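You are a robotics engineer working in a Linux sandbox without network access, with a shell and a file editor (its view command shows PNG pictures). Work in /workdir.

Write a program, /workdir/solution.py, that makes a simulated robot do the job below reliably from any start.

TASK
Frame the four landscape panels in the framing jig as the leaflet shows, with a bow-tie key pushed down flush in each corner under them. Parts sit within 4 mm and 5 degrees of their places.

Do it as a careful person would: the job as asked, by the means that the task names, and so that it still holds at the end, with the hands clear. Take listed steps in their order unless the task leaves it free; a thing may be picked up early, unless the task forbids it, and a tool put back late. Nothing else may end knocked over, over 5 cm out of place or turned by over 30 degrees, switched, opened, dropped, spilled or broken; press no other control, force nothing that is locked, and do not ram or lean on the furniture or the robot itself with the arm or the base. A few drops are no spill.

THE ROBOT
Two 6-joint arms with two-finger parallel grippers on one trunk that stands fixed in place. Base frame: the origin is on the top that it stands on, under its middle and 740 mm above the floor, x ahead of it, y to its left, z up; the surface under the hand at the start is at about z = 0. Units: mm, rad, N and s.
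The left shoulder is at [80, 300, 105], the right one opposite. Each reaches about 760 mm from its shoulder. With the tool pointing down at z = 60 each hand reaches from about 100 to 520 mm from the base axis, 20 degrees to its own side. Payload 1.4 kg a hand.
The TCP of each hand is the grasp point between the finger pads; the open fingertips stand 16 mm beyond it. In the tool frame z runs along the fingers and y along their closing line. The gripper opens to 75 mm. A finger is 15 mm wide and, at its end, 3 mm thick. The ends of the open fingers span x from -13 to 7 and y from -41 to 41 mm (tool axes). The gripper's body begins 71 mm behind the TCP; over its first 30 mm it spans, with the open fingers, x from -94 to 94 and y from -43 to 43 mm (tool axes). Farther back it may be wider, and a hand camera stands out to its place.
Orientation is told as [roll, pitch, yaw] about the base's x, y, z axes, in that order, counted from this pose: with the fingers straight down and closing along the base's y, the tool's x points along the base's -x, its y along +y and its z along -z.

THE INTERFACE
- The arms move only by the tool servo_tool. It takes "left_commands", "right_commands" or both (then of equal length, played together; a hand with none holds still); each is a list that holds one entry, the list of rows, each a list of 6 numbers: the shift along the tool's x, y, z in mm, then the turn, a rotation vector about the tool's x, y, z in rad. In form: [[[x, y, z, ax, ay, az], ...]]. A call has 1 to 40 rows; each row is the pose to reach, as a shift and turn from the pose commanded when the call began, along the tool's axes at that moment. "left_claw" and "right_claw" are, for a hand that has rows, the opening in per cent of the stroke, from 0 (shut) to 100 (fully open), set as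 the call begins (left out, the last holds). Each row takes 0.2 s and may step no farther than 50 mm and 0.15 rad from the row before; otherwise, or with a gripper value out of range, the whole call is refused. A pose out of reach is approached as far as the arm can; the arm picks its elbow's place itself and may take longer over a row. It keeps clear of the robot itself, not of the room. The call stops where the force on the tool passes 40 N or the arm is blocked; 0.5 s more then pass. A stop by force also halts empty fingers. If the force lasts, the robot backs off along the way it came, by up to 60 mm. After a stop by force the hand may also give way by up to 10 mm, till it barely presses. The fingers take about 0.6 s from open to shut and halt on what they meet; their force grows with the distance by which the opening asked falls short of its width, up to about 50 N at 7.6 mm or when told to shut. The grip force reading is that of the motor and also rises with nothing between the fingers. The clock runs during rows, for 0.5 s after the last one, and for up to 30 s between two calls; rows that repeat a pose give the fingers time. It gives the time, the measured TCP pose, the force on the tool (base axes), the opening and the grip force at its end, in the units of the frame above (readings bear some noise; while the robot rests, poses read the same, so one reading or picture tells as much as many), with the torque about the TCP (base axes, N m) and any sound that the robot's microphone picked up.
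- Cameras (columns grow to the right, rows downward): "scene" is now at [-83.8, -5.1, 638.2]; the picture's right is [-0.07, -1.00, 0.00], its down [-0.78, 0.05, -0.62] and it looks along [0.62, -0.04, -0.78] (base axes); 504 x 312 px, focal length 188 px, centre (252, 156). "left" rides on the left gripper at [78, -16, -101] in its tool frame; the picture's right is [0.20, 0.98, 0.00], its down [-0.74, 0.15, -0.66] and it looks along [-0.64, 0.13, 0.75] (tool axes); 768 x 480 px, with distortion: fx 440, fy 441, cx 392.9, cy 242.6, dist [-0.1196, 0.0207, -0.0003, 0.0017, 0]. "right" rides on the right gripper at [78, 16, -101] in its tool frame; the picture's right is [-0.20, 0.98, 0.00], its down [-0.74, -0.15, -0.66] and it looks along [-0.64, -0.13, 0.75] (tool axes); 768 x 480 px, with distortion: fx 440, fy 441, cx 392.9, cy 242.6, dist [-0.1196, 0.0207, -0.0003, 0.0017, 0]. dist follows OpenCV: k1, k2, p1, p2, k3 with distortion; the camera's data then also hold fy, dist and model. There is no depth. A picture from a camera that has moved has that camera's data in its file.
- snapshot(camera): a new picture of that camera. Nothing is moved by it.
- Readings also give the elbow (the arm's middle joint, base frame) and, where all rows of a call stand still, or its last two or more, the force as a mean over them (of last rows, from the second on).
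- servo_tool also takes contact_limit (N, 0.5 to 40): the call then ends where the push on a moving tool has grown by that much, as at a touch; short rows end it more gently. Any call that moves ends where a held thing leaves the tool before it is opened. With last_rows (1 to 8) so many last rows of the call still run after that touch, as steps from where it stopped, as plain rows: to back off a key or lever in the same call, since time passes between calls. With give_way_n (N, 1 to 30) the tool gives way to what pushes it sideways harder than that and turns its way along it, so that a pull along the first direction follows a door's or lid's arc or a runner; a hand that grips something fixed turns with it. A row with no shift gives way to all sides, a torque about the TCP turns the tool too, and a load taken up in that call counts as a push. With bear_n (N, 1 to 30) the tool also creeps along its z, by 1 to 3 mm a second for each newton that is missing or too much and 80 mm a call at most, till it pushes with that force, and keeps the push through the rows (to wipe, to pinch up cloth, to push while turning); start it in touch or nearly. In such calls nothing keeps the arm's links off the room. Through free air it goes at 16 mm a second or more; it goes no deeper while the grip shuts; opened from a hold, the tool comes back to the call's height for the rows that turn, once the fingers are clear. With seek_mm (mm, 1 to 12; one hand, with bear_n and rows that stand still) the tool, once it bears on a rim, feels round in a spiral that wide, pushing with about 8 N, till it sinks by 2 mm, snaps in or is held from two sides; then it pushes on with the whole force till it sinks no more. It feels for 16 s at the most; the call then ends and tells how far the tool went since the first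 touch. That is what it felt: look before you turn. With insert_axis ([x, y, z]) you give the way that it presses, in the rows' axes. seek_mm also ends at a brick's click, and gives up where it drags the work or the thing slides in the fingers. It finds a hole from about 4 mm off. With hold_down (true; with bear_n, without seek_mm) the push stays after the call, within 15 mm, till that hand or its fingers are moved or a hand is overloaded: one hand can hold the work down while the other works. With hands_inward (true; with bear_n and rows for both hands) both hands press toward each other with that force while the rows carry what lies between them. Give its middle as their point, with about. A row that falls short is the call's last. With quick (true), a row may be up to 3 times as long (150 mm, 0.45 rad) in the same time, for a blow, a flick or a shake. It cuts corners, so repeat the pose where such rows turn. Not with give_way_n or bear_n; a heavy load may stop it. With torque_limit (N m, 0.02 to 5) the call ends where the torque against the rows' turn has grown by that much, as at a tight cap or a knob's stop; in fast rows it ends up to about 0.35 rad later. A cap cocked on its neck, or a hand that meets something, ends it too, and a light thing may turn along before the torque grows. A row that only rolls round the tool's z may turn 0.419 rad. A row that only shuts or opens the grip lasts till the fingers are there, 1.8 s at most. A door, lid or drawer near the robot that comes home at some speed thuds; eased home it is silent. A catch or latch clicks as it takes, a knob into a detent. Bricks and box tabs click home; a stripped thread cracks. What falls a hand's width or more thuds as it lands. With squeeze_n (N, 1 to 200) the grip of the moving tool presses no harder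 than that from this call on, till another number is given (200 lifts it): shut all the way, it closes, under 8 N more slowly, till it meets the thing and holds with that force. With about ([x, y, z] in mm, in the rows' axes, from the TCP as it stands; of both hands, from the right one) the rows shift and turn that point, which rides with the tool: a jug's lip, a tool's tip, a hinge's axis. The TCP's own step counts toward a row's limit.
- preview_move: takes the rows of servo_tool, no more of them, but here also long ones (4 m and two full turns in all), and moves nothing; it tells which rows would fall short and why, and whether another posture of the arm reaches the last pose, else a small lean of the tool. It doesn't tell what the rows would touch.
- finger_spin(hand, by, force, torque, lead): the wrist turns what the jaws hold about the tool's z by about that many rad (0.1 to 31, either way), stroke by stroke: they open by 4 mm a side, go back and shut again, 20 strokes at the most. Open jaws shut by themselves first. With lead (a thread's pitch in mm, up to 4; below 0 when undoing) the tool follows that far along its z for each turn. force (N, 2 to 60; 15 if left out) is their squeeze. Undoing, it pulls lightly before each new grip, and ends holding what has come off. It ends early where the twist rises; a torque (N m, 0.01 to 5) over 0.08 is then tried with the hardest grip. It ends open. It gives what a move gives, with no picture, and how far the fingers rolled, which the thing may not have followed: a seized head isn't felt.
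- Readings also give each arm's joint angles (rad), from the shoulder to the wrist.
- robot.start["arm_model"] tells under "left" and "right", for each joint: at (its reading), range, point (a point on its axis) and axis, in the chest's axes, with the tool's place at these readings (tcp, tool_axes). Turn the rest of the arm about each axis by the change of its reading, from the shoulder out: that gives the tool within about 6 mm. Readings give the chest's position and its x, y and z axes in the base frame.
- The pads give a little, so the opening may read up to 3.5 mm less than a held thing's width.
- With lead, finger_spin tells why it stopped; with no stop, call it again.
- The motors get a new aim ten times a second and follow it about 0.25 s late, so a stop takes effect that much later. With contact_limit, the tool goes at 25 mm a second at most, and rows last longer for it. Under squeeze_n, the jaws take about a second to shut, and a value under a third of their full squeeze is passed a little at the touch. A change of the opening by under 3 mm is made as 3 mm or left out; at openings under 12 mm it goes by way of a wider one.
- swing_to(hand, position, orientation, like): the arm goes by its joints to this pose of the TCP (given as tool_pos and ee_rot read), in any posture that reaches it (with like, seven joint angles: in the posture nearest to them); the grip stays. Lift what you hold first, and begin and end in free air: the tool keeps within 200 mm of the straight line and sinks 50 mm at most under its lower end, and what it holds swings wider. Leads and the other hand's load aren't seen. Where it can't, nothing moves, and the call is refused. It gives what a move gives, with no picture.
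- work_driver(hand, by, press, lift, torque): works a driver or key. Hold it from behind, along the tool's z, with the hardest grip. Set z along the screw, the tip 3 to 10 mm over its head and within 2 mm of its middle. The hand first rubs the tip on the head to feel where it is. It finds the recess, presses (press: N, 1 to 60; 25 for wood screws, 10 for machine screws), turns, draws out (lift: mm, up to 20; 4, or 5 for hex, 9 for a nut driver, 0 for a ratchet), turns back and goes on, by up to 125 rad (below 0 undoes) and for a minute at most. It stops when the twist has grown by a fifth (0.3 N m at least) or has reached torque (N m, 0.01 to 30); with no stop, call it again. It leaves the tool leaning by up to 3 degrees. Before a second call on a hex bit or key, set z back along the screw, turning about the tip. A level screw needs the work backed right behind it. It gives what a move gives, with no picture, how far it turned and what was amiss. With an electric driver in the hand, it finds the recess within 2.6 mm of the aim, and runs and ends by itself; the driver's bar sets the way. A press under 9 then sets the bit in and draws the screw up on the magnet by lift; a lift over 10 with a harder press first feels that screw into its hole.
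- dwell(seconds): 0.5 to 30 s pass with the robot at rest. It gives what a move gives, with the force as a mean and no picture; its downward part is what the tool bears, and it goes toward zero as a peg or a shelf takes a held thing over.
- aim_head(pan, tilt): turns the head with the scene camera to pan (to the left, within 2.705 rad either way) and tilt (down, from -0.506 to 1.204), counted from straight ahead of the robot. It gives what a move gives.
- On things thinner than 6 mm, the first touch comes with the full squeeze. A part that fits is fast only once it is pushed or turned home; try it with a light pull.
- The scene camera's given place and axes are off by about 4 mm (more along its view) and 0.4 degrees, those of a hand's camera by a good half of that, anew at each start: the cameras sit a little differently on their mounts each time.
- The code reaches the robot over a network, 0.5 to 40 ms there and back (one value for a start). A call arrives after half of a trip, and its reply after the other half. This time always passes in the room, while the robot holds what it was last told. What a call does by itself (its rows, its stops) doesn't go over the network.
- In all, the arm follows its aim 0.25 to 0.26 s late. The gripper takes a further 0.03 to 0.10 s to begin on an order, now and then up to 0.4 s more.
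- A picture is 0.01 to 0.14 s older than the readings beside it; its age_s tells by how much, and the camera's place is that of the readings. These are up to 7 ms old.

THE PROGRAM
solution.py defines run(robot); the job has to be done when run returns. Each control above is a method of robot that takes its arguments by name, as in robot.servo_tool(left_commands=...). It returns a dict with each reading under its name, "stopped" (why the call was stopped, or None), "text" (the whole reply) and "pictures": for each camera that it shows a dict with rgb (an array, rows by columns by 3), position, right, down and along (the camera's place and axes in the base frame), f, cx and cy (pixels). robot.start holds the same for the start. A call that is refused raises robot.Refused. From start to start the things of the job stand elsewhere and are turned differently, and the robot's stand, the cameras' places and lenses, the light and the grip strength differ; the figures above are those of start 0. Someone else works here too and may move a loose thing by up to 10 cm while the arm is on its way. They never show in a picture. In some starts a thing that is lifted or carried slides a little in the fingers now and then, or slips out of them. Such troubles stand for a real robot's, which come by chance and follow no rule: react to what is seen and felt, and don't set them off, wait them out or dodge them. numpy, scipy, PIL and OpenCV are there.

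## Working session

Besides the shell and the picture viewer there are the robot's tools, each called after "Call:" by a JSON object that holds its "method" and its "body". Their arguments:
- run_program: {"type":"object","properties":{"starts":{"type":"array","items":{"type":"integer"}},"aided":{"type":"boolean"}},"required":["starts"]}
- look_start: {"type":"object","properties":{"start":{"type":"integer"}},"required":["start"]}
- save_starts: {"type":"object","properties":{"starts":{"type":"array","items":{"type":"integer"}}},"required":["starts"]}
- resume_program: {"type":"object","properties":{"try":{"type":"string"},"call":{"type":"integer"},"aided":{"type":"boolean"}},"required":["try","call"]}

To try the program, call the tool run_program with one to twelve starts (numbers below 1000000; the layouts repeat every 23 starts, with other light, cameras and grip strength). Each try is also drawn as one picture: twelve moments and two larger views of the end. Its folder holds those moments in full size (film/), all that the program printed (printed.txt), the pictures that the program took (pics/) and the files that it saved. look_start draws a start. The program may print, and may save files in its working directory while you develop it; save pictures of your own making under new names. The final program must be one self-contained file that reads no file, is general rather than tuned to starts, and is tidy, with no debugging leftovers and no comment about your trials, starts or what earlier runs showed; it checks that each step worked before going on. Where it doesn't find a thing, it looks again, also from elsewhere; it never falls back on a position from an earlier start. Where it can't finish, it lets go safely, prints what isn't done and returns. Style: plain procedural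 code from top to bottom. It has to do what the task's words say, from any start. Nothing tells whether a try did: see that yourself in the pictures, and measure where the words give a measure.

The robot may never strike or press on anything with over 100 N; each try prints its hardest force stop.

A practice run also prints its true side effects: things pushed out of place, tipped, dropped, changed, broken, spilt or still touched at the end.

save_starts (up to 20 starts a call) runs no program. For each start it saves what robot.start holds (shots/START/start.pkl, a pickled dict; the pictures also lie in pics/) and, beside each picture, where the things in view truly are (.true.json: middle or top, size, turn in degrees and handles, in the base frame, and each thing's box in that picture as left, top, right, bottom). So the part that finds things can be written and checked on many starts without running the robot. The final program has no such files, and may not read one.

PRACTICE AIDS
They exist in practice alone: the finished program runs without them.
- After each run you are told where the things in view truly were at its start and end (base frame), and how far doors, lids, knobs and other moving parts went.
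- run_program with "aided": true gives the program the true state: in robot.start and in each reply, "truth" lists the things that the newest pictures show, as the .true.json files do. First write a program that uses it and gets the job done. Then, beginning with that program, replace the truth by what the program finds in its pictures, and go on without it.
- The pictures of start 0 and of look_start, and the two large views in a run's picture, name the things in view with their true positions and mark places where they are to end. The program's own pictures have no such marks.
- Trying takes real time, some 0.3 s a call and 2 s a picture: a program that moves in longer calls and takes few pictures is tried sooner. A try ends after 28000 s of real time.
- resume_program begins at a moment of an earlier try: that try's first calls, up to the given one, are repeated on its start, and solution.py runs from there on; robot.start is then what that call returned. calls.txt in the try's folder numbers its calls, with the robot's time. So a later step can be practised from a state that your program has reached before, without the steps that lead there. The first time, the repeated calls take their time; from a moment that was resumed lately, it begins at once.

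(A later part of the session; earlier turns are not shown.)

```bash
cd /workdir; ls; wc -l src/*.py; cat src/dbg.py; cat build.sh
```

```text
build.sh
dev
pics
runs
shots
solution.py
src
start0
tab.py
  191 src/dbg.py
  319 src/s1_geom.py
  247 src/s2_vis.py
  271 src/s3_world.py
  253 src/s4_move.py
  181 src/s5_plan.py
  180 src/s6_find.py
  132 src/s7_hands.py
  267 src/s8_task.py
 2041 total

# ================================================================ practice hooks
import pickle, time, copy, traceback
np.set_printoptions(precision=2, suppress=True, linewidth=220)
DBG = dict(n=0, t=0.0, truth=None, log=[], lines=[], t0=time.time())
KIND = {'framing': 'jig', 'long': 'long', 'short': 'short', 'bow-tie': 'key', 'moulding': 'board', 'picture': 'board',
        'green': 'green', 'yellow': 'yellow', 'orange': 'orange', 'blue': 'blue'}


def say(*a):
    DBG['lines'].append('%6.1f ' % DBG['t'] + ' '.join(str(x) for x in a))
    if DBG.get('live'):
        open('dbg.txt', 'a').write(DBG['lines'][-1] + '\n')


def six(d):
    return '[' + ' '.join('%.1f' % v for v in np.asarray(d) * [1, 1, 1, 57.3, 57.3, 57.3]) + ']'


def rel(a, b):
    d = inverse(a) @ b
    return six(np.r_[d[:3, 3], turn_of(d)])


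def freeze():
    things = [{k: v for k, v in t.items() if k != 'shape'} for t in THINGS]
    arms = {h: {k: (v if k != 'held' else None if v is None else [t is v for t in THINGS].index(True)) for k, v in a.items()} for h, a in ARMS.items()}
    return copy.deepcopy((things, arms, STATE))


def thaw(state):
    things, arms, st = copy.deepcopy(state)
    THINGS[:] = [dict(t, shape=SHAPES[t['kind']]) for t in things]
    for h, a in arms.items():
        ARMS[h] = dict(a, held=None if a['held'] is None else THINGS[a['held']])
    STATE.clear(); STATE.update(st)


def overlay(view, things, scale=1, colours=None):
    im = np.array(Image.fromarray(view['image'].clip(0, 255).astype(np.uint8)).resize((view['image'].shape[1] * scale, view['image'].shape[0] * scale), Image.BICUBIC))
    v = dict(view, open=np.ones_like(view['open']))
    v['open'][[0, -1]] = False; v['open'][:, [0, -1]] = False
    for i, t in enumerate(things):
        p, _ = edge_points(v if t.get('inhand') else view, apply(t['pose'], t['shape']['edges']), stack_planes([placed_planes(u['shape'], u['pose']) for u in things]), 0.8)
        u = ((project(view, p)[0] + .5) * scale).astype(int)
        im[u[:, 1].clip(0, im.shape[0] - 1), u[:, 0].clip(0, im.shape[1] - 1)] = (0, 255, 255) if t.get('inhand') else (255, 0, 255) if t.get('seen', True) else (255, 255, 0)
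    return im


class Spy:
    def __init__(self, robot):
        self.robot, self.start, self.Refused = robot, robot.start, robot.Refused
        self.calls = 0

    def __getattr__(self, name):
        def call(**kw):
            if name == 'snapshot':
                before = freeze()
            if time.time() - DBG['t0'] > globals().get('LIMIT', 1500):
                raise KeyError('out of real time')
            r = getattr(self.robot, name)(**kw)
            self.calls += 1
            DBG['t'] = r.get('t', DBG['t'])
            if name == 'snapshot':
                DBG['truth'] = r.get('truth')
                DBG['n'] = self.calls
                pic = r['pictures'][kw['camera']]
                DBG['log'].append(dict(n=self.calls, camera=kw['camera'], state=before, pic={k: v for k, v in pic.items() if k != 'rgb'}, truth=r.get('truth')))
            else:
                odd = [l for l in r['text'].splitlines() if not l.startswith(('t:', 'left_', 'right_', 'chest', 'head', 'truth', 'left joints', 'right joints'))]
                if odd:
                    say('TEXT', self.calls, ' / '.join(odd)[:400])
            DBG['reply'] = r if name != 'snapshot' else DBG.get('reply')
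            return r
        return call


def wrap_fn(name, after):
    inner = globals()[name]

    def outer(*a, **k):
        r = inner(*a, **k)
        after(r, *a, **k)
        return r
    globals()[name] = outer


def nearest_place(t):
    places = places_for(t['kind'])
    return min(((jig()['pose'] @ p if t['kind'] != 'key' else seat_of(p)) @ f for p in places for f in ([np.eye(4)] if t['kind'] != 'key' else [np.eye(4), level(0, 0, 0, np.pi)])), key=lambda p: distance(p, t['pose']) + abs(wrap(yaw_of(p) - yaw_of(t['pose']))))


def true_text(t):
    tr = DBG['truth'] or []
    for u in tr:
        if u['name'] == 'framing jig':
            DBG['jig'] = level(*u['centre'][:2], 0, np.radians(u['yaw']))
    same = [u for u in tr if KIND.get(u['name'].split()[0]) == t['kind']]
    if not same or 'jig' not in DBG:
        return ''
    u = min(same, key=lambda u: np.linalg.norm(np.array(u['centre']) - middle_of(t)))
    J = DBG['jig'] if abs(wrap(yaw_of(DBG['jig']) - yaw_of(jig()['pose']))) < 1 else DBG['jig'] @ level(0, 0, 0, np.pi)
    P = min((J @ p for p in places_for(t['kind'])), key=lambda p: np.linalg.norm(p[:3, 3] - u['centre']))
    d = apply(inverse(P), u['centre']) - [0, 0, u['size'][2] / 2]
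    return ' TRUE[%.1f %.1f %.1f t%d y%.0f]' % (*d, u['tilt'], np.degrees(wrap(2 * (np.radians(u['yaw']) - yaw_of(P)))) / 2)


def after_look(view, robot, hand, *wanted):
    arm = ARMS[hand]
    things = resting()
    txt = ' '.join('%s%.2f' % (t['kind'][:2], t['agreement']) for t in things if t.get('seen'))
    tool = tool_of(hand)
    loc = change(inverse(arm['local']) @ tool, tool)
    if arm['held'] is not None:
        t = dict(arm['held'], pose=held_pose(hand), inhand=True)
        things = things + [t]
        txt += ' | held %.2f' % t.get('agreement', -1)
        if distance(nearest_place(t), t['pose']) < 70:
            txt += ' off' + rel(nearest_place(t), t['pose'])
    for t in ([things[-1]] if arm['held'] is not None else wanted):
        if distance(nearest_place(t), t['pose']) < 30:
            txt += true_text(t)
    for t in wanted:
        if distance(nearest_place(t), t['pose']) < 12:
            txt += ' | off' + rel(nearest_place(t), t['pose'])
    say('look', DBG['n'], hand[0], 'loc' + six(loc), txt)
    Image.fromarray(overlay(view, things)[::-1, ::-1]).save('dbg_%03d.jpg' % DBG['n'], quality=90)


def after_survey(r, robot, *a):
    say('survey', DBG['n'], ' '.join('%s(%.0f,%.0f,%.0f)' % (t['kind'][:2], *t['pose'][:2, 3], np.degrees(yaw_of(t['pose']))) for t in THINGS))


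def after_plan(p, *a):
    if p:
        g = inverse(p['option']['grip'])
        say('PLAN', p['part']['kind'], p['part']['pose'][:2, 3].round(), p['hand'], 'final' if p['final'] else 'relay', p['goal'][:2, 3].round(), 'pitch %.0f' % np.degrees(np.arccos(-g[2, 2])), 'cost %.1f' % p['cost'], 'open', p['opening'])


def after_pick(r, robot, plan):
    say('picked', 'w', ARMS[plan['hand']]['width'], 'grip err', six(change(inverse(plan['option']['grip']), inverse(plan['part']['grip']))))


def after_ease(r, robot, hand, poses, force=None):
    t = ARMS[hand]['held']
    if t is not None:
        t = dict(t, pose=held_pose(hand))
        say('   ease', rel(nearest_place(t), t['pose']), 'aim', rel(nearest_place(t), poses[-1] @ t['grip']), 'F', np.array(DBG['reply'][hand + '_force']))
    else:
        say('   ease', six(change(poses[-1] @ pose([0, 0, 15]), tool_of(hand) @ pose([0, 0, 15]))), 'F', np.array(DBG['reply'][hand + '_force']))


def checkpoint(r, robot, kind):
    say('DONE', kind, seated(kind), 'call', robot.calls)
    pickle.dump(freeze(), open('state_%d.pkl' % robot.calls, 'wb'))


def say_print(*a, real=print):
    say('PRINT', *a)
    if a and str(a[0]).startswith(('sim', 'Not', 'The')):
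        real(*a)


wrap_fn('ease', after_ease)
wrap_fn('advance', checkpoint)
wrap_fn('look', after_look)
wrap_fn('survey', after_survey)
wrap_fn('plan_move', after_plan)
wrap_fn('pick', after_pick)
wrap_fn('calibrate_mount', lambda r, robot, hand: say('mount', hand, r, six(change(camera_mount(hand), ARMS[hand]['mount']))))
real_run = run


def run(robot):
    import faulthandler
    faulthandler.dump_traceback_later(globals().get('WATCHDOG', 1700), exit=True, file=open('hang.txt', 'w'))
    spy = Spy(robot)
    globals()['print'] = say_print
    DBG['live'] = True
    try:
        (globals().get('experiment') or real_run)(spy)
    except Exception:
        say(' | '.join(l.strip() for l in traceback.format_exc().splitlines() if not l.strip().startswith(('~','^','Trace')))[-420:].replace('File "solution.py", ',''))
        print('The run crashed', DBG['lines'][-1])
    for h, a in ARMS.items():
        say(h, 'errors', np.degrees(a['errors'][:6]), a['errors'][6:])
    DBG['live'] = False
    pickle.dump(dict(log=DBG['log'], final=freeze()), open('log.pkl', 'wb'))
    open('dbg.txt', 'w').write('\n'.join(DBG['lines']) + '\n')
    faulthandler.cancel_dump_traceback_later()
    print('sim %.0f s, real %.0f s, calls %d' % (DBG['t'], time.time() - DBG['t0'], spy.calls))
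#!/bin/bash
cd /workdir; cat src/s[1-9]_*.py > /tmp/core.py
if [ "$1" = final ]; then cp /tmp/core.py solution.py; else cat /tmp/core.py src/dbg.py $@ > solution.py; fi
python3 -c "exec(open('/workdir/solution.py').read())" && wc -l solution.py
```

```bash
cd /workdir; cat src/s1_geom.py src/s5_plan.py
```

```text
"""Frame four landscape panels: rails into the jig, bow-tie keys into the corners, panels onto the pegs.

Parts are found by fitting their known shapes to the pictures. The same fits calibrate the arms and
steer every pick and placement. Units are mm and rad; a pose is a 4 x 4 matrix in the base frame.
"""
import itertools

import numpy as np
from PIL import Image, ImageDraw
from scipy import ndimage
from scipy.spatial import ConvexHull
from scipy.spatial.transform import Rotation

# ---------------------------------------------------------------- poses

UP = np.array([0.0, 0.0, 1.0])
DOWNWARD = np.diag([-1.0, 1.0, -1.0])


def unit(vector):
    return np.asarray(vector) / (np.linalg.norm(vector) + 1e-30)


def turn(vector):
    angle = np.linalg.norm(vector)
    x, y, z = unit(vector)
    cross = np.array([[0, -z, y], [z, 0, -x], [-y, x, 0]])
    return np.eye(3) + np.sin(angle) * cross + (1 - np.cos(angle)) * cross @ cross


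def turn_of(matrix):
    return Rotation.from_matrix(matrix[:3, :3]).as_rotvec()


def pose(position=(0, 0, 0), rotation=np.eye(3)):
    result = np.eye(4)
    result[:3, :3], result[:3, 3] = rotation, position
    return result


def level(x, y, z, yaw=0.0):
    return pose([x, y, z], turn(UP * yaw))


def inverse(frame):
    return pose(-frame[:3, :3].T @ frame[:3, 3], frame[:3, :3].T)


def apply(frame, points):
    return np.asarray(points) @ frame[:3, :3].T + frame[:3, 3]


def yaw_of(frame):
    return np.arctan2(frame[1, 0] - frame[0, 1], frame[0, 0] + frame[1, 1])


def tilt_of(frame):
    return np.arccos(np.clip(frame[2, 2], -1, 1))


def wrap(angle):
    return (angle + np.pi) % (2 * np.pi) - np.pi


def moved(frame, shift=(0, 0, 0), twist=(0, 0, 0), about=None):
    """The frame turned about a point (its own origin if none is given) and shifted, in base axes."""
    about = frame[:3, 3] if about is None else about
    rotation = turn(twist)
    return pose(about + shift - rotation @ about, rotation) @ frame


def change(start, end):
    """The shift and twist that take one frame to another."""
    return np.r_[end[:3, 3] - start[:3, 3], turn_of(end[:3, :3] @ start[:3, :3].T)]


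def distance(a, b):
    return np.linalg.norm(a[:3, 3] - b[:3, 3])


# ---------------------------------------------------------------- arm kinematics

SIDE = {'left': 1, 'right': -1}
JOINT_LOW = np.array([-2.583, -1.536, 0.035, -1.536, 0.035, -2.059])
JOINT_HIGH = np.array([3.019, 2.059, 3.054, 1.536, 3.107, 2.059])
HAND_BALLS = np.array([[-2, 19, 11], [-18, 0, -57], [79, -19, -135]]), np.array([48, 86, 62])


def arm_base(hand):
    return np.array([60.0, 300 * SIDE[hand], 0])


def chain(hand, joints):
    """The tool pose, and a point and the direction of every joint axis."""
    side = SIDE[hand]
    points = arm_base(hand) + [[0, 0, 0], [20, 0, 105], [20, 0, 369], [-40, 0, 614], [-40, 0, 688], [-40, 0, 688]]
    axes = np.array([[0, 0, -side], [0, 1, 0], [0, 1, 0], [0, 1, 0], [-side, 0, 0], [0, 1, 0.0]])
    frame = np.eye(4)
    for i, angle in enumerate(joints):
        rotation = turn(axes[i] * angle)
        step = pose(points[i] - rotation @ points[i], rotation)
        points[i], axes[i] = apply(frame, points[i]), frame[:3, :3] @ axes[i]
        frame = frame @ step
    return frame @ pose([64, 133.7 * side, 688], [[1, 0, 0], [0, 0, -side], [0, side, 0]]), points, axes


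def forward(hand, joints):
    return chain(hand, joints)[0]


def wrist_of(tool):
    return apply(tool, [-44, 0, -166.3])


def joints_for(hand, tool):
    """Joint angles for a tool pose, or None if it is beyond reach."""
    side, x_axis, z_axis = SIDE[hand], tool[:3, 0], tool[:3, 2]
    wrist = wrist_of(tool) - arm_base(hand)
    azimuth = np.arctan2(wrist[1], wrist[0])
    outward = np.array([np.cos(azimuth), np.sin(azimuth), 0])
    swing = np.arccos(np.clip(-side * (z_axis[1] * outward[0] - z_axis[0] * outward[1]), -1, 1))
    slope = np.arctan2(z_axis @ outward, z_axis[2]) % (2 * np.pi)
    out, high = np.hypot(*wrist[:2]) - 20 - 74 * np.sin(slope), wrist[2] - 105 - 74 * np.cos(slope)
    upper, lower = 264, np.hypot(60, 245)
    cosine = (out ** 2 + high ** 2 - upper ** 2 - lower ** 2) / (2 * upper * lower)
    if abs(cosine) > 1:
        return None
    bend = np.arccos(cosine)
    shoulder = np.arctan2(out, high) - np.arctan2(lower * np.sin(bend), upper + lower * cosine)
    elbow = bend + np.arctan2(60, 245)
    hinge = np.cos(slope) * outward - np.sin(slope) * UP
    roll = -side * np.arctan2(-hinge @ tool[:3, 1], hinge @ x_axis)
    return np.array([-side * azimuth, shoulder, elbow, slope - shoulder - elbow, swing, roll])


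def gap_to_line(points, start, span):
    share = np.clip((points - start) @ span / np.dot(span, span), 0, 1)
    return np.linalg.norm(points - start - np.outer(share, span), axis=1)


def reserve(hand, tool):
    """How far the pose is from a joint limit, a stretched elbow or the hand meeting its own arm; negative when out of reach."""
    joints = joints_for(hand, tool)
    if joints is None:
        return -1.0
    centres = (apply(tool, HAND_BALLS[0] * [1, SIDE[hand], 1]) - arm_base(hand)) @ turn(-UP * SIDE[hand] * joints[0])
    upper_arm = [264 * np.sin(joints[1]), 0, 264 * np.cos(joints[1])]
    gaps = np.minimum(gap_to_line(centres, [0, 0, -50], [35, 0, 139]), gap_to_line(centres, [20, 0, 105], upper_arm) - 9)
    return min((joints - JOINT_LOW).min(), (JOINT_HIGH - joints).min(), (joints[2] - 0.45) / 2, (gaps - HAND_BALLS[1]).min() / 120 + 0.02)


def tool_pose(position, yaw, pitch=0.0):
    return pose(position, turn(UP * yaw) @ turn([0, pitch, 0]) @ DOWNWARD)


# ---------------------------------------------------------------- shapes

PLATE_TOP, BOARD_TOP, LEDGE_TOP, RAIL_TOP, PANEL_TOP, KEY_TOP = 13.6, 9.0, 18.0, 36.0, 24.0, 15.0
RAIL_HALF = {'long': 143.0, 'short': 98.0}
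WALL, NOTCH_AT = 9.8, 43.6
FINGER_TIP = 15.0
PANEL_ORDER = ('green', 'yellow', 'orange', 'blue')
PANEL_PITCH = 63.2
SUPPORTS = ('jig', 'board')
PATCHES = {  # place along the panel, half width and colour of each patch of its picture
    'green': [(-64, 22, (50, 105, 52)), (-26, 22, (95, 155, 68)), (14, 22, (180, 212, 150)), (66, 22, (180, 210, 152))],
    'yellow': [(-68, 22, (150, 130, 40)), (-30, 22, (210, 168, 40)), (52, 7, (215, 115, 55)), (24, 22, (235, 224, 145))],
    'orange': [(-62, 22, (135, 50, 35)), (-10, 22, (212, 122, 50)), (42, 7, (165, 48, 45)), (67, 22, (228, 180, 135))],
    'blue': [(-68, 22, (58, 86, 148)), (-40, 22, (103, 153, 208)), (0, 12, (226, 232, 240)), (66, 22, (168, 196, 224))],
}
RAIL_COLOUR, BLOCK_COLOUR = (138, 93, 45), (195, 160, 118)
PLATE_COLOUR, BOARD_COLOUR, KEY_COLOUR = (68, 70, 74), (72, 96, 84), (22, 22, 22)


def ring_of(points):
    return list(zip(points, np.roll(points, -1, axis=0)))


def lifted(outline, z):
    return np.c_[np.array(outline, float), np.full(len(outline), z)]


def prism(outline, low, high):
    return np.r_[lifted(outline, low), lifted(outline, high)]


def prism_edges(corners):
    low, high = np.split(corners, 2)
    return ring_of(low) + ring_of(high) + list(zip(low, high))


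def box(x, y, low, high):
    return prism([(x, y), (-x, y), (-x, -y), (x, -y)], low, high)


def planes_of(solids):
    """Face equations of convex solids, padded to one array."""
    faces = [np.unique(ConvexHull(solid).equations.round(5), axis=0) for solid in solids]
    most = max(map(len, faces))
    return np.array([face[np.arange(most) % len(face)] for face in faces])


def placed_planes(shape, frame):
    return shape['planes'] @ inverse(frame)


def gap_to(planes, points):
    """Roughly the distance of each point from the nearest solid; negative inside."""
    return (planes[..., :3] @ points.T + planes[..., 3:]).max(1).min(0)


def hidden(planes, eye, points, slack=0.25):
    """Which points are hidden from the eye by one of the solids."""
    at_eye = (planes[..., :3] @ eye + planes[..., 3] + slack)[..., None]
    at_point = planes[..., :3] @ points.T + planes[..., 3:] + slack
    share = at_eye / np.where(at_eye == at_point, 1e-9, at_eye - at_point)
    enter = np.where(at_eye > 0, np.where(at_point > 0, 2, share), 0).max(1)
    leave = np.where((at_eye <= 0) & (at_point > 0), share, 1).min(1)
    return (enter < leave).any(0)


def scatter(corners, count, margin=0.0):
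    low, high = corners.min(0) - margin, corners.max(0) + margin
    return low + (high - low) * (np.arange(1, count + 1)[:, None] * [0.8191725, 0.6710436, 0.5497005] % 1)


def make_shape(solids, edges, paint, margin):
    """Solids and edges, points of known colour, and points just outside that should not have it."""
    planes, corners = planes_of(solids), np.vstack(solids)
    inside = np.vstack([points for points, _ in paint])
    tint = np.concatenate([np.full(len(points), i) for i, (points, _) in enumerate(paint)])
    around = scatter(corners, 20000, margin)
    gap = gap_to(planes, around)
    around = around[(gap > margin / 5) & (gap < margin) & (around[:, 2] > 0) & (around[:, 2] < corners[:, 2].max())][:300]
    nearest = np.linalg.norm(around[:, None] - inside, axis=2).argmin(1)
    return dict(solids=solids, planes=planes, corners=corners, edges=np.array(edges, float), inside=inside, around=around,
                colours=[colour for _, colour in paint], inside_tint=tint, around_tint=tint[nearest])


def filling(solids, count):
    points = scatter(np.vstack(solids), 20000)
    return points[gap_to(planes_of(solids), points) < -0.3][:count]


def rim(x, y, z, count):
    points = scatter(box(x - 2, y - 2, z, z), 10 * count)
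    return points[(abs(points[:, 0]) > x - 14) | (abs(points[:, 1]) > y - 14)][:count]


def jig_shape():
    profile = [(0, PLATE_TOP), (11.5, PLATE_TOP), (11.5, 26), (2.4, 26), (0, 20)]
    blocks = []
    for sx, sy in itertools.product((1, -1), repeat=2):
        blocks.append(np.array([(sx * x, sy * (99.3 + out), z) for x in (103.4, 139.5) for out, z in profile]))
        blocks.append(np.array([(sx * (144.3 + out), sy * y, z) for y in (58.4, 94.5) for out, z in profile]))
    plate = box(162, 117, 0, PLATE_TOP)
    edges = ring_of(plate[4:]) + [edge for block in blocks for edge in prism_edges(block)]
    dark = rim(162, 117, PLATE_TOP, 300)
    dark = dark[gap_to(planes_of(blocks), dark) > 5][:120]
    wood = np.vstack([filling([block], 14) for block in blocks])
    return make_shape([plate] + blocks, edges, [(dark, PLATE_COLOUR), (wood, BLOCK_COLOUR)], 10)


def board_shape():
    slab = box(145, 155, 0, BOARD_TOP)
    return make_shape([slab], ring_of(slab[4:]), [(rim(145, 155, BOARD_TOP, 200), BOARD_COLOUR)], 12)


def rail_shape(half):
    """A mitred rail along x: the wall at y = -24, the ledge inward of it, half a bow-tie notch at each end."""
    def notch(end):
        steps = [(-4.5, 0), (-7.47, 12.25), (7.47, 12.25), (4.5, 0)]
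        return [(end * (half - (NOTCH_AT + along + deep) / 2 ** 0.5), -24 + (NOTCH_AT + along - deep) / 2 ** 0.5)
                for along, deep in steps]
    inner, right, left = WALL - 24, notch(1), notch(-1)
    wall = [(half, -24), (half - WALL, inner), (WALL - half, inner), (-half, -24)]
    foot = [(half, -24), (half - 48, 24), (48 - half, 24), (-half, -24)]
    ledge = [wall[1]] + right + foot[1:3] + left[::-1] + [wall[2]]
    edges = ring_of(lifted(wall, RAIL_TOP)) + ring_of(lifted(ledge, LEDGE_TOP)) + ring_of(lifted(foot, 0))
    for outline, low, high in [(wall[::3], 0, RAIL_TOP), (wall[1:3], LEDGE_TOP, RAIL_TOP),
                               (foot[1:3], 0, LEDGE_TOP), (right + left, 3, LEDGE_TOP)]:
        edges += list(zip(lifted(outline, low), lifted(outline, high)))
    parts = [[(right[1][0], inner), right[1], right[2], (right[2][0], 24), (left[2][0], 24), left[2], left[1], (left[1][0], inner)]]
    for cut, near, far in ((right, wall[1], foot[1]), (left, wall[2], foot[2])):
        parts += [[near, cut[0], cut[1], (cut[1][0], inner)], [cut[2], cut[3], far, (cut[2][0], 24)]]
    solids = [prism(wall, 0, RAIL_TOP), prism(foot, 0, 3)] + [prism(part, 0, LEDGE_TOP) for part in parts]
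    return make_shape(solids, edges, [(filling(solids, 200), RAIL_COLOUR)], 8)


def key_shape():
    """The bow-tie key as it shows in pictures, where its rounded edges make it a little smaller than it is."""
    outline, low, high = [(11.88, 6.8), (0, 3.8), (-11.88, 6.8), (-11.88, -6.8), (0, -3.8), (11.88, -6.8)], 0.25, KEY_TOP - 0.25
    solids = [prism(outline[1:5], low, high), prism(outline[4:] + outline[:2], low, high)]
    return make_shape(solids, prism_edges(prism(outline, low, high)), [(filling(solids, 150), KEY_COLOUR)], 5)


def panel_shape(patches):
    """A panel along y, with its sun toward +y."""
    slab = box(25, 76, 0, PANEL_TOP)
    paint = [(scatter(box(half, 7, PANEL_TOP, PANEL_TOP), 2 * half + 6) + [0, y, 0], colour) for y, half, colour in patches]
    return make_shape([slab], prism_edges(slab), paint, 8)


def finger_solids(width):
    """Both fingers in the tool frame at this opening, each in three tapering pieces."""
    sections = [(14, 6.1, -5.8, -0.15, 2.85), (-12.7, 6.2, -29.4, 0.7, 7.6), (-55, 6.4, -65.5, 3.4, 25.2), (-80, 6.4, -94, 3.4, 26)]
    solids = []
    for side in (1, -1):
        cuts = np.array([[(front, inner, z), (front, outer, z), (back, inner + 3, z), (back, inner, z)]
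                         for z, front, back, inner, outer in sections])
        cuts[..., 1] = side * (cuts[..., 1] + width / 2)
        solids += [cuts[i:i + 2].reshape(-1, 3) for i in range(3)]
    return solids


SHAPES = dict(jig=jig_shape(), board=board_shape(), key=key_shape(),
              **{kind: rail_shape(half) for kind, half in RAIL_HALF.items()},
              **{kind: panel_shape(patches) for kind, patches in PATCHES.items()})


# ---------------------------------------------------------------- choosing grips

KEY_HOLD, KEY_RELEASE, KEY_LEAN = 6.5, 8.0, np.array([0.2, 0.11, 0])
KEY_ALIASES = [moved(np.eye(4), twist=np.pi * axis, about=KEY_TOP / 2 * UP) for axis in np.r_[np.zeros((1, 3)), np.eye(3)]]


def grip_at(point, yaw, pitch):
    """The part's pose in the tool frame when the fingertips are at this point of it."""
    return inverse(tool_pose(point, yaw, pitch) @ pose([0, 0, -FINGER_TIP]))


def grips_for(kind, relay):
    """The ways to hold a part, each with its span between the pads and a cost.

    A key that is only moved aside may also be held by its sides, or so askew that it is let go leaning and rights itself."""
    options = []
    for flip, pitch in itertools.product((0, np.pi), (0.15, 0.0, -0.15, -0.3, -0.45, -0.6)):
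        cost = abs(pitch + 0.18) * 2
        if kind in RAIL_HALF:
            options += [dict(grip=grip_at([along, WALL / 2 - 24, RAIL_TOP - 12], flip, pitch), span=WALL, cost=cost + abs(along) / 25)
                        for along in (0, 18, -18, 36, -36)]
        elif kind == 'key':
            height = KEY_TOP - KEY_HOLD + 6 * abs(np.sin(pitch))
            options += [dict(grip=grip_at([0, aside, height], flip + np.pi / 2, pitch), span=24, cost=cost / 2 + abs(aside) / 5)
                        for aside in (0, 2.5, -2.5)]
        else:
            options += [dict(grip=grip_at([0, along, PANEL_TOP - 11], flip + np.pi / 2, pitch), span=50, cost=cost + abs(along) / 25)
                        for along in (0, 18, -18, 36, -36)]
    if kind == 'key' and relay:
        for (yaw, span), pitch in itertools.product(((np.pi / 2, 24), (0, 14)), np.arange(-1.1, 1.2, 0.22)):
            lean = turn(turn(UP * yaw) @ [0, np.clip(pitch, -0.5, 0.5) - pitch, 0])
            askew = moved(np.eye(4), twist=turn_of(lean), about=KEY_TOP / 2 * UP)
            options.append(dict(grip=grip_at([0, 0, KEY_TOP / 2], yaw, pitch), span=span, cost=1 + abs(pitch) + (span < 20),
                                askew=raised(askew, -apply(askew, SHAPES['key']['corners'])[:, 2].min())))
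    return options


def access(hand, kind, frame, option, planes, picking):
    """The cost of having the hand on a part at this pose and the opening that fits there, or None."""
    tool, daring = frame @ inverse(option['grip']), min(STATE['daring'], 3)
    margin = reserve(hand, tool) if tool[2, 2] < -0.75 else -1
    if margin < 0.1 - 0.03 * daring:
        return None
    hover = hover_over(hand, tool, option.setdefault('load', load_points(kind, option['grip'])))
    if hover is None:
        return None
    lean = np.linalg.norm(change(tool, hover)[3:])
    cost = (15 if kind in RAIL_HALF else 3) * lean + 8 * max(0.25 - min(margin, reserve(hand, hover)), 0)
    cost += sum(2.5 * np.exp(-((change(tool, other) / [25, 25, 25, 0.3, 0.3, 0.3]) ** 2).sum()) for own, other in STATE['failed'] if own == hand)
    for spare in (18, 12, 7) if picking else (7,):
        points = apply(tool, hand_points(option['span'] + spare))
        room = min(clearance(planes, points), clearance(planes, points + 15 * UP))
        if room > (1.5 if picking else -0.5) - daring:
            return cost + picking * (18 - spare) / 8 + 2 * (clearance(LEAFLET_ZONE, points) < 5), option['span'] + spare
    return None


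def aliases_for(kind, frame, grip):
    """Poses in its own frame that a part may be taken as having, each with a cost.

    A key is alike when turned over, and a part that leans is partly righted by the closing fingers."""
    for alias in KEY_ALIASES if kind == 'key' else [np.eye(4)]:
        tool = frame @ alias @ inverse(grip)
        roll = np.arctan2(tool[2, 1], -tool[2, 2])
        yield alias, abs(roll)
        if 0.08 < abs(roll) < 0.9 and kind not in PANEL_ORDER:
            twist = np.clip(roll, -0.35, 0.35)
            yield alias @ inverse(grip) @ moved(np.eye(4), twist=[twist, 0, 0], about=(FINGER_TIP - 5) * UP) @ grip, abs(roll) + 2 * abs(twist)


def ways_at(part, frame, picking, among):
    """Those of these hands and grips that can take the part from this pose, or leave it there."""
    planes, kind, ways = obstacles(part), part['kind'], []
    for hand, option in among:
        for alias, cost in aliases_for(kind, frame, option['grip']) if picking else [(option.get('askew', np.eye(4)), 0)]:
            result = access(hand, kind, frame @ alias, option, planes, picking)
            if result is not None and kind == 'key' and not picking and frame[2, 3] > PLATE_TOP + 5:
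                entry = frame @ pose([0, 0, -KEY_RELEASE]) @ key_entry(side_of(inverse(jig()['pose']) @ frame), 0, KEY_TOP - 1, 1)
                result = access(hand, kind, entry, option, planes, False) and result
            if result is not None:
                ways.append(dict(hand=hand, option=option, alias=alias, cost=result[0] + cost + option['cost'] / 2, opening=result[1]))
    return sorted(ways, key=lambda way: way['cost'])


def all_ways(part, frame, picking, relay=False):
    return ways_at(part, frame, picking, list(itertools.product(SIDE, grips_for(part['kind'], relay))))


def carry_between(part, ways, frame, picking):
    """The cheapest of these ways that also works at another pose."""
    best = None
    for way in ways:
        if best is None or way['cost'] < best['cost']:
            for other in ways_at(part, frame, picking, [(way['hand'], way['option'])]):
                if best is None or way['cost'] + other['cost'] < best['cost']:
                    best = dict(way, cost=way['cost'] + other['cost'])
    return best


def free_places(part):
    """Poses on the table or a board at which the part would lie flat and apart, those between the arms first."""
    planes = stack_planes([placed_planes(thing['shape'], thing['pose']) for thing in resting()
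                           if thing is not part and thing['kind'] != 'board'] + [KEEP_OUT, LEAFLET_ZONE])
    outline = load_points(part['kind'], np.eye(4))
    outline = outline[outline[:, 2] < 1]
    wider = np.vstack([outline + shift for shift in ((7, 7, 0), (7, -7, 0), (-7, 7, 0), (-7, -7, 0))])
    spots = [(x, y) for x in range(110, 420, 25) for y in range(-550, 400, 25)]
    for x, y in sorted(spots, key=lambda spot: max(np.hypot(*(spot - arm_base(hand)[:2])) for hand in SIDE)):
        for yaw in np.arange(0, 2 * np.pi, np.pi / 8):
            floor = floor_at(apply(level(x, y, 0, yaw), wider))
            frame = level(x, y, floor[0], yaw)
            if np.ptp(floor) < 1 and clearance(planes, apply(frame, outline) + 3 * UP) > 14:
                yield frame


def plan_direct(part, takes, goal):
    way = carry_between(part, takes, goal, False)
    return way and dict(way, part=part, goal=goal, final=True)


def plan_relay(part, goals):
    """A move to a free place from which a new grip, or the other hand, can take the part to a goal."""
    takes = all_ways(part, part['pose'], True, True)
    leaves = sorted([way for goal in goals for way in all_ways(part, goal, False)], key=lambda way: way['cost'])
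    plans = []
    for frame in free_places(part) if takes and leaves else []:
        second = carry_between(part, leaves, frame, True)
        first = second and carry_between(part, takes, frame, False)
        if first:
            plans.append(dict(first, part=part, goal=frame, final=False, cost=first['cost'] + second['cost'] + 3))
        if len(plans) >= 25:
            break
    return min(plans, key=lambda plan: plan['cost'], default=None)


def plan_move(parts, goals):
    """The next move of the cheapest way to share these parts out among these goals."""
    table = [[plan_direct(part, takes, goal) for goal in goals] for part in parts for takes in [all_ways(part, part['pose'], True)]]
    shares = [[row[i] for row, i in zip(table, order)] for order in itertools.permutations(range(len(goals)), len(parts))]
    best = min(shares, key=lambda share: sum(min(plan['cost'], 8) if plan else 8 for plan in share))
    plans = [plan for plan in best if plan]
    if not plans or min(plan['cost'] for plan in plans) > 6:
        plans += [plan for plan in (plan_relay(part, goals) for part in parts) if plan]
    return min(plans, key=lambda plan: plan['cost'], default=None)


# ---------------------------------------------------------------- where the parts belong

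def jig():
    return resting('jig')[0]


def places_for(kind):
    """Poses in the jig's frame. Rails lie out against their stops; a key has its corner toward its -y."""
    if kind in RAIL_HALF:
        out = (98 if kind == 'long' else 143) - 23
        yaws = (0, np.pi) if kind == 'long' else (np.pi / 2, -np.pi / 2)
        return [level(0, 0, PLATE_TOP, yaw) @ pose([0, -out, 0]) for yaw in yaws]
    if kind == 'key':
        inset = NOTCH_AT / 2 ** 0.5 - 0.5
        return [level(sx * (143 - inset), sy * (98 - inset), PLATE_TOP + LEDGE_TOP - KEY_TOP, np.arctan2(sx, -sy))
                for sx, sy in itertools.product((1, -1), repeat=2)]
    far = 0 if np.cos(yaw_of(jig()['pose']) + np.pi / 2 - 0.5) > 0 else np.pi
    return [level(0, 0, 0, far) @ level((PANEL_ORDER.index(kind) - 1.5) * PANEL_PITCH, 0, PLATE_TOP + LEDGE_TOP)]


def side_of(place):
    """Which end of a key, along its x, lies in the long rail."""
    return np.sign(place[0, 3] * place[1, 3])


def key_entry(side, outward, height, lean):
    """A key's pose over its seat, leaning by this share on the lower outer corner of one end, moved toward that corner."""
    corner = np.array([12 * side, -7, 0])
    return pose(corner + [side * outward, -outward, height], turn(lean * KEY_LEAN * [1, side, 0])) @ pose(-corner)


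def offset_of(frame, place):
    """The shift and twist of a pose from a place in the jig, in the axes of that place."""
    return change(np.eye(4), inverse(jig()['pose'] @ place) @ frame)
```

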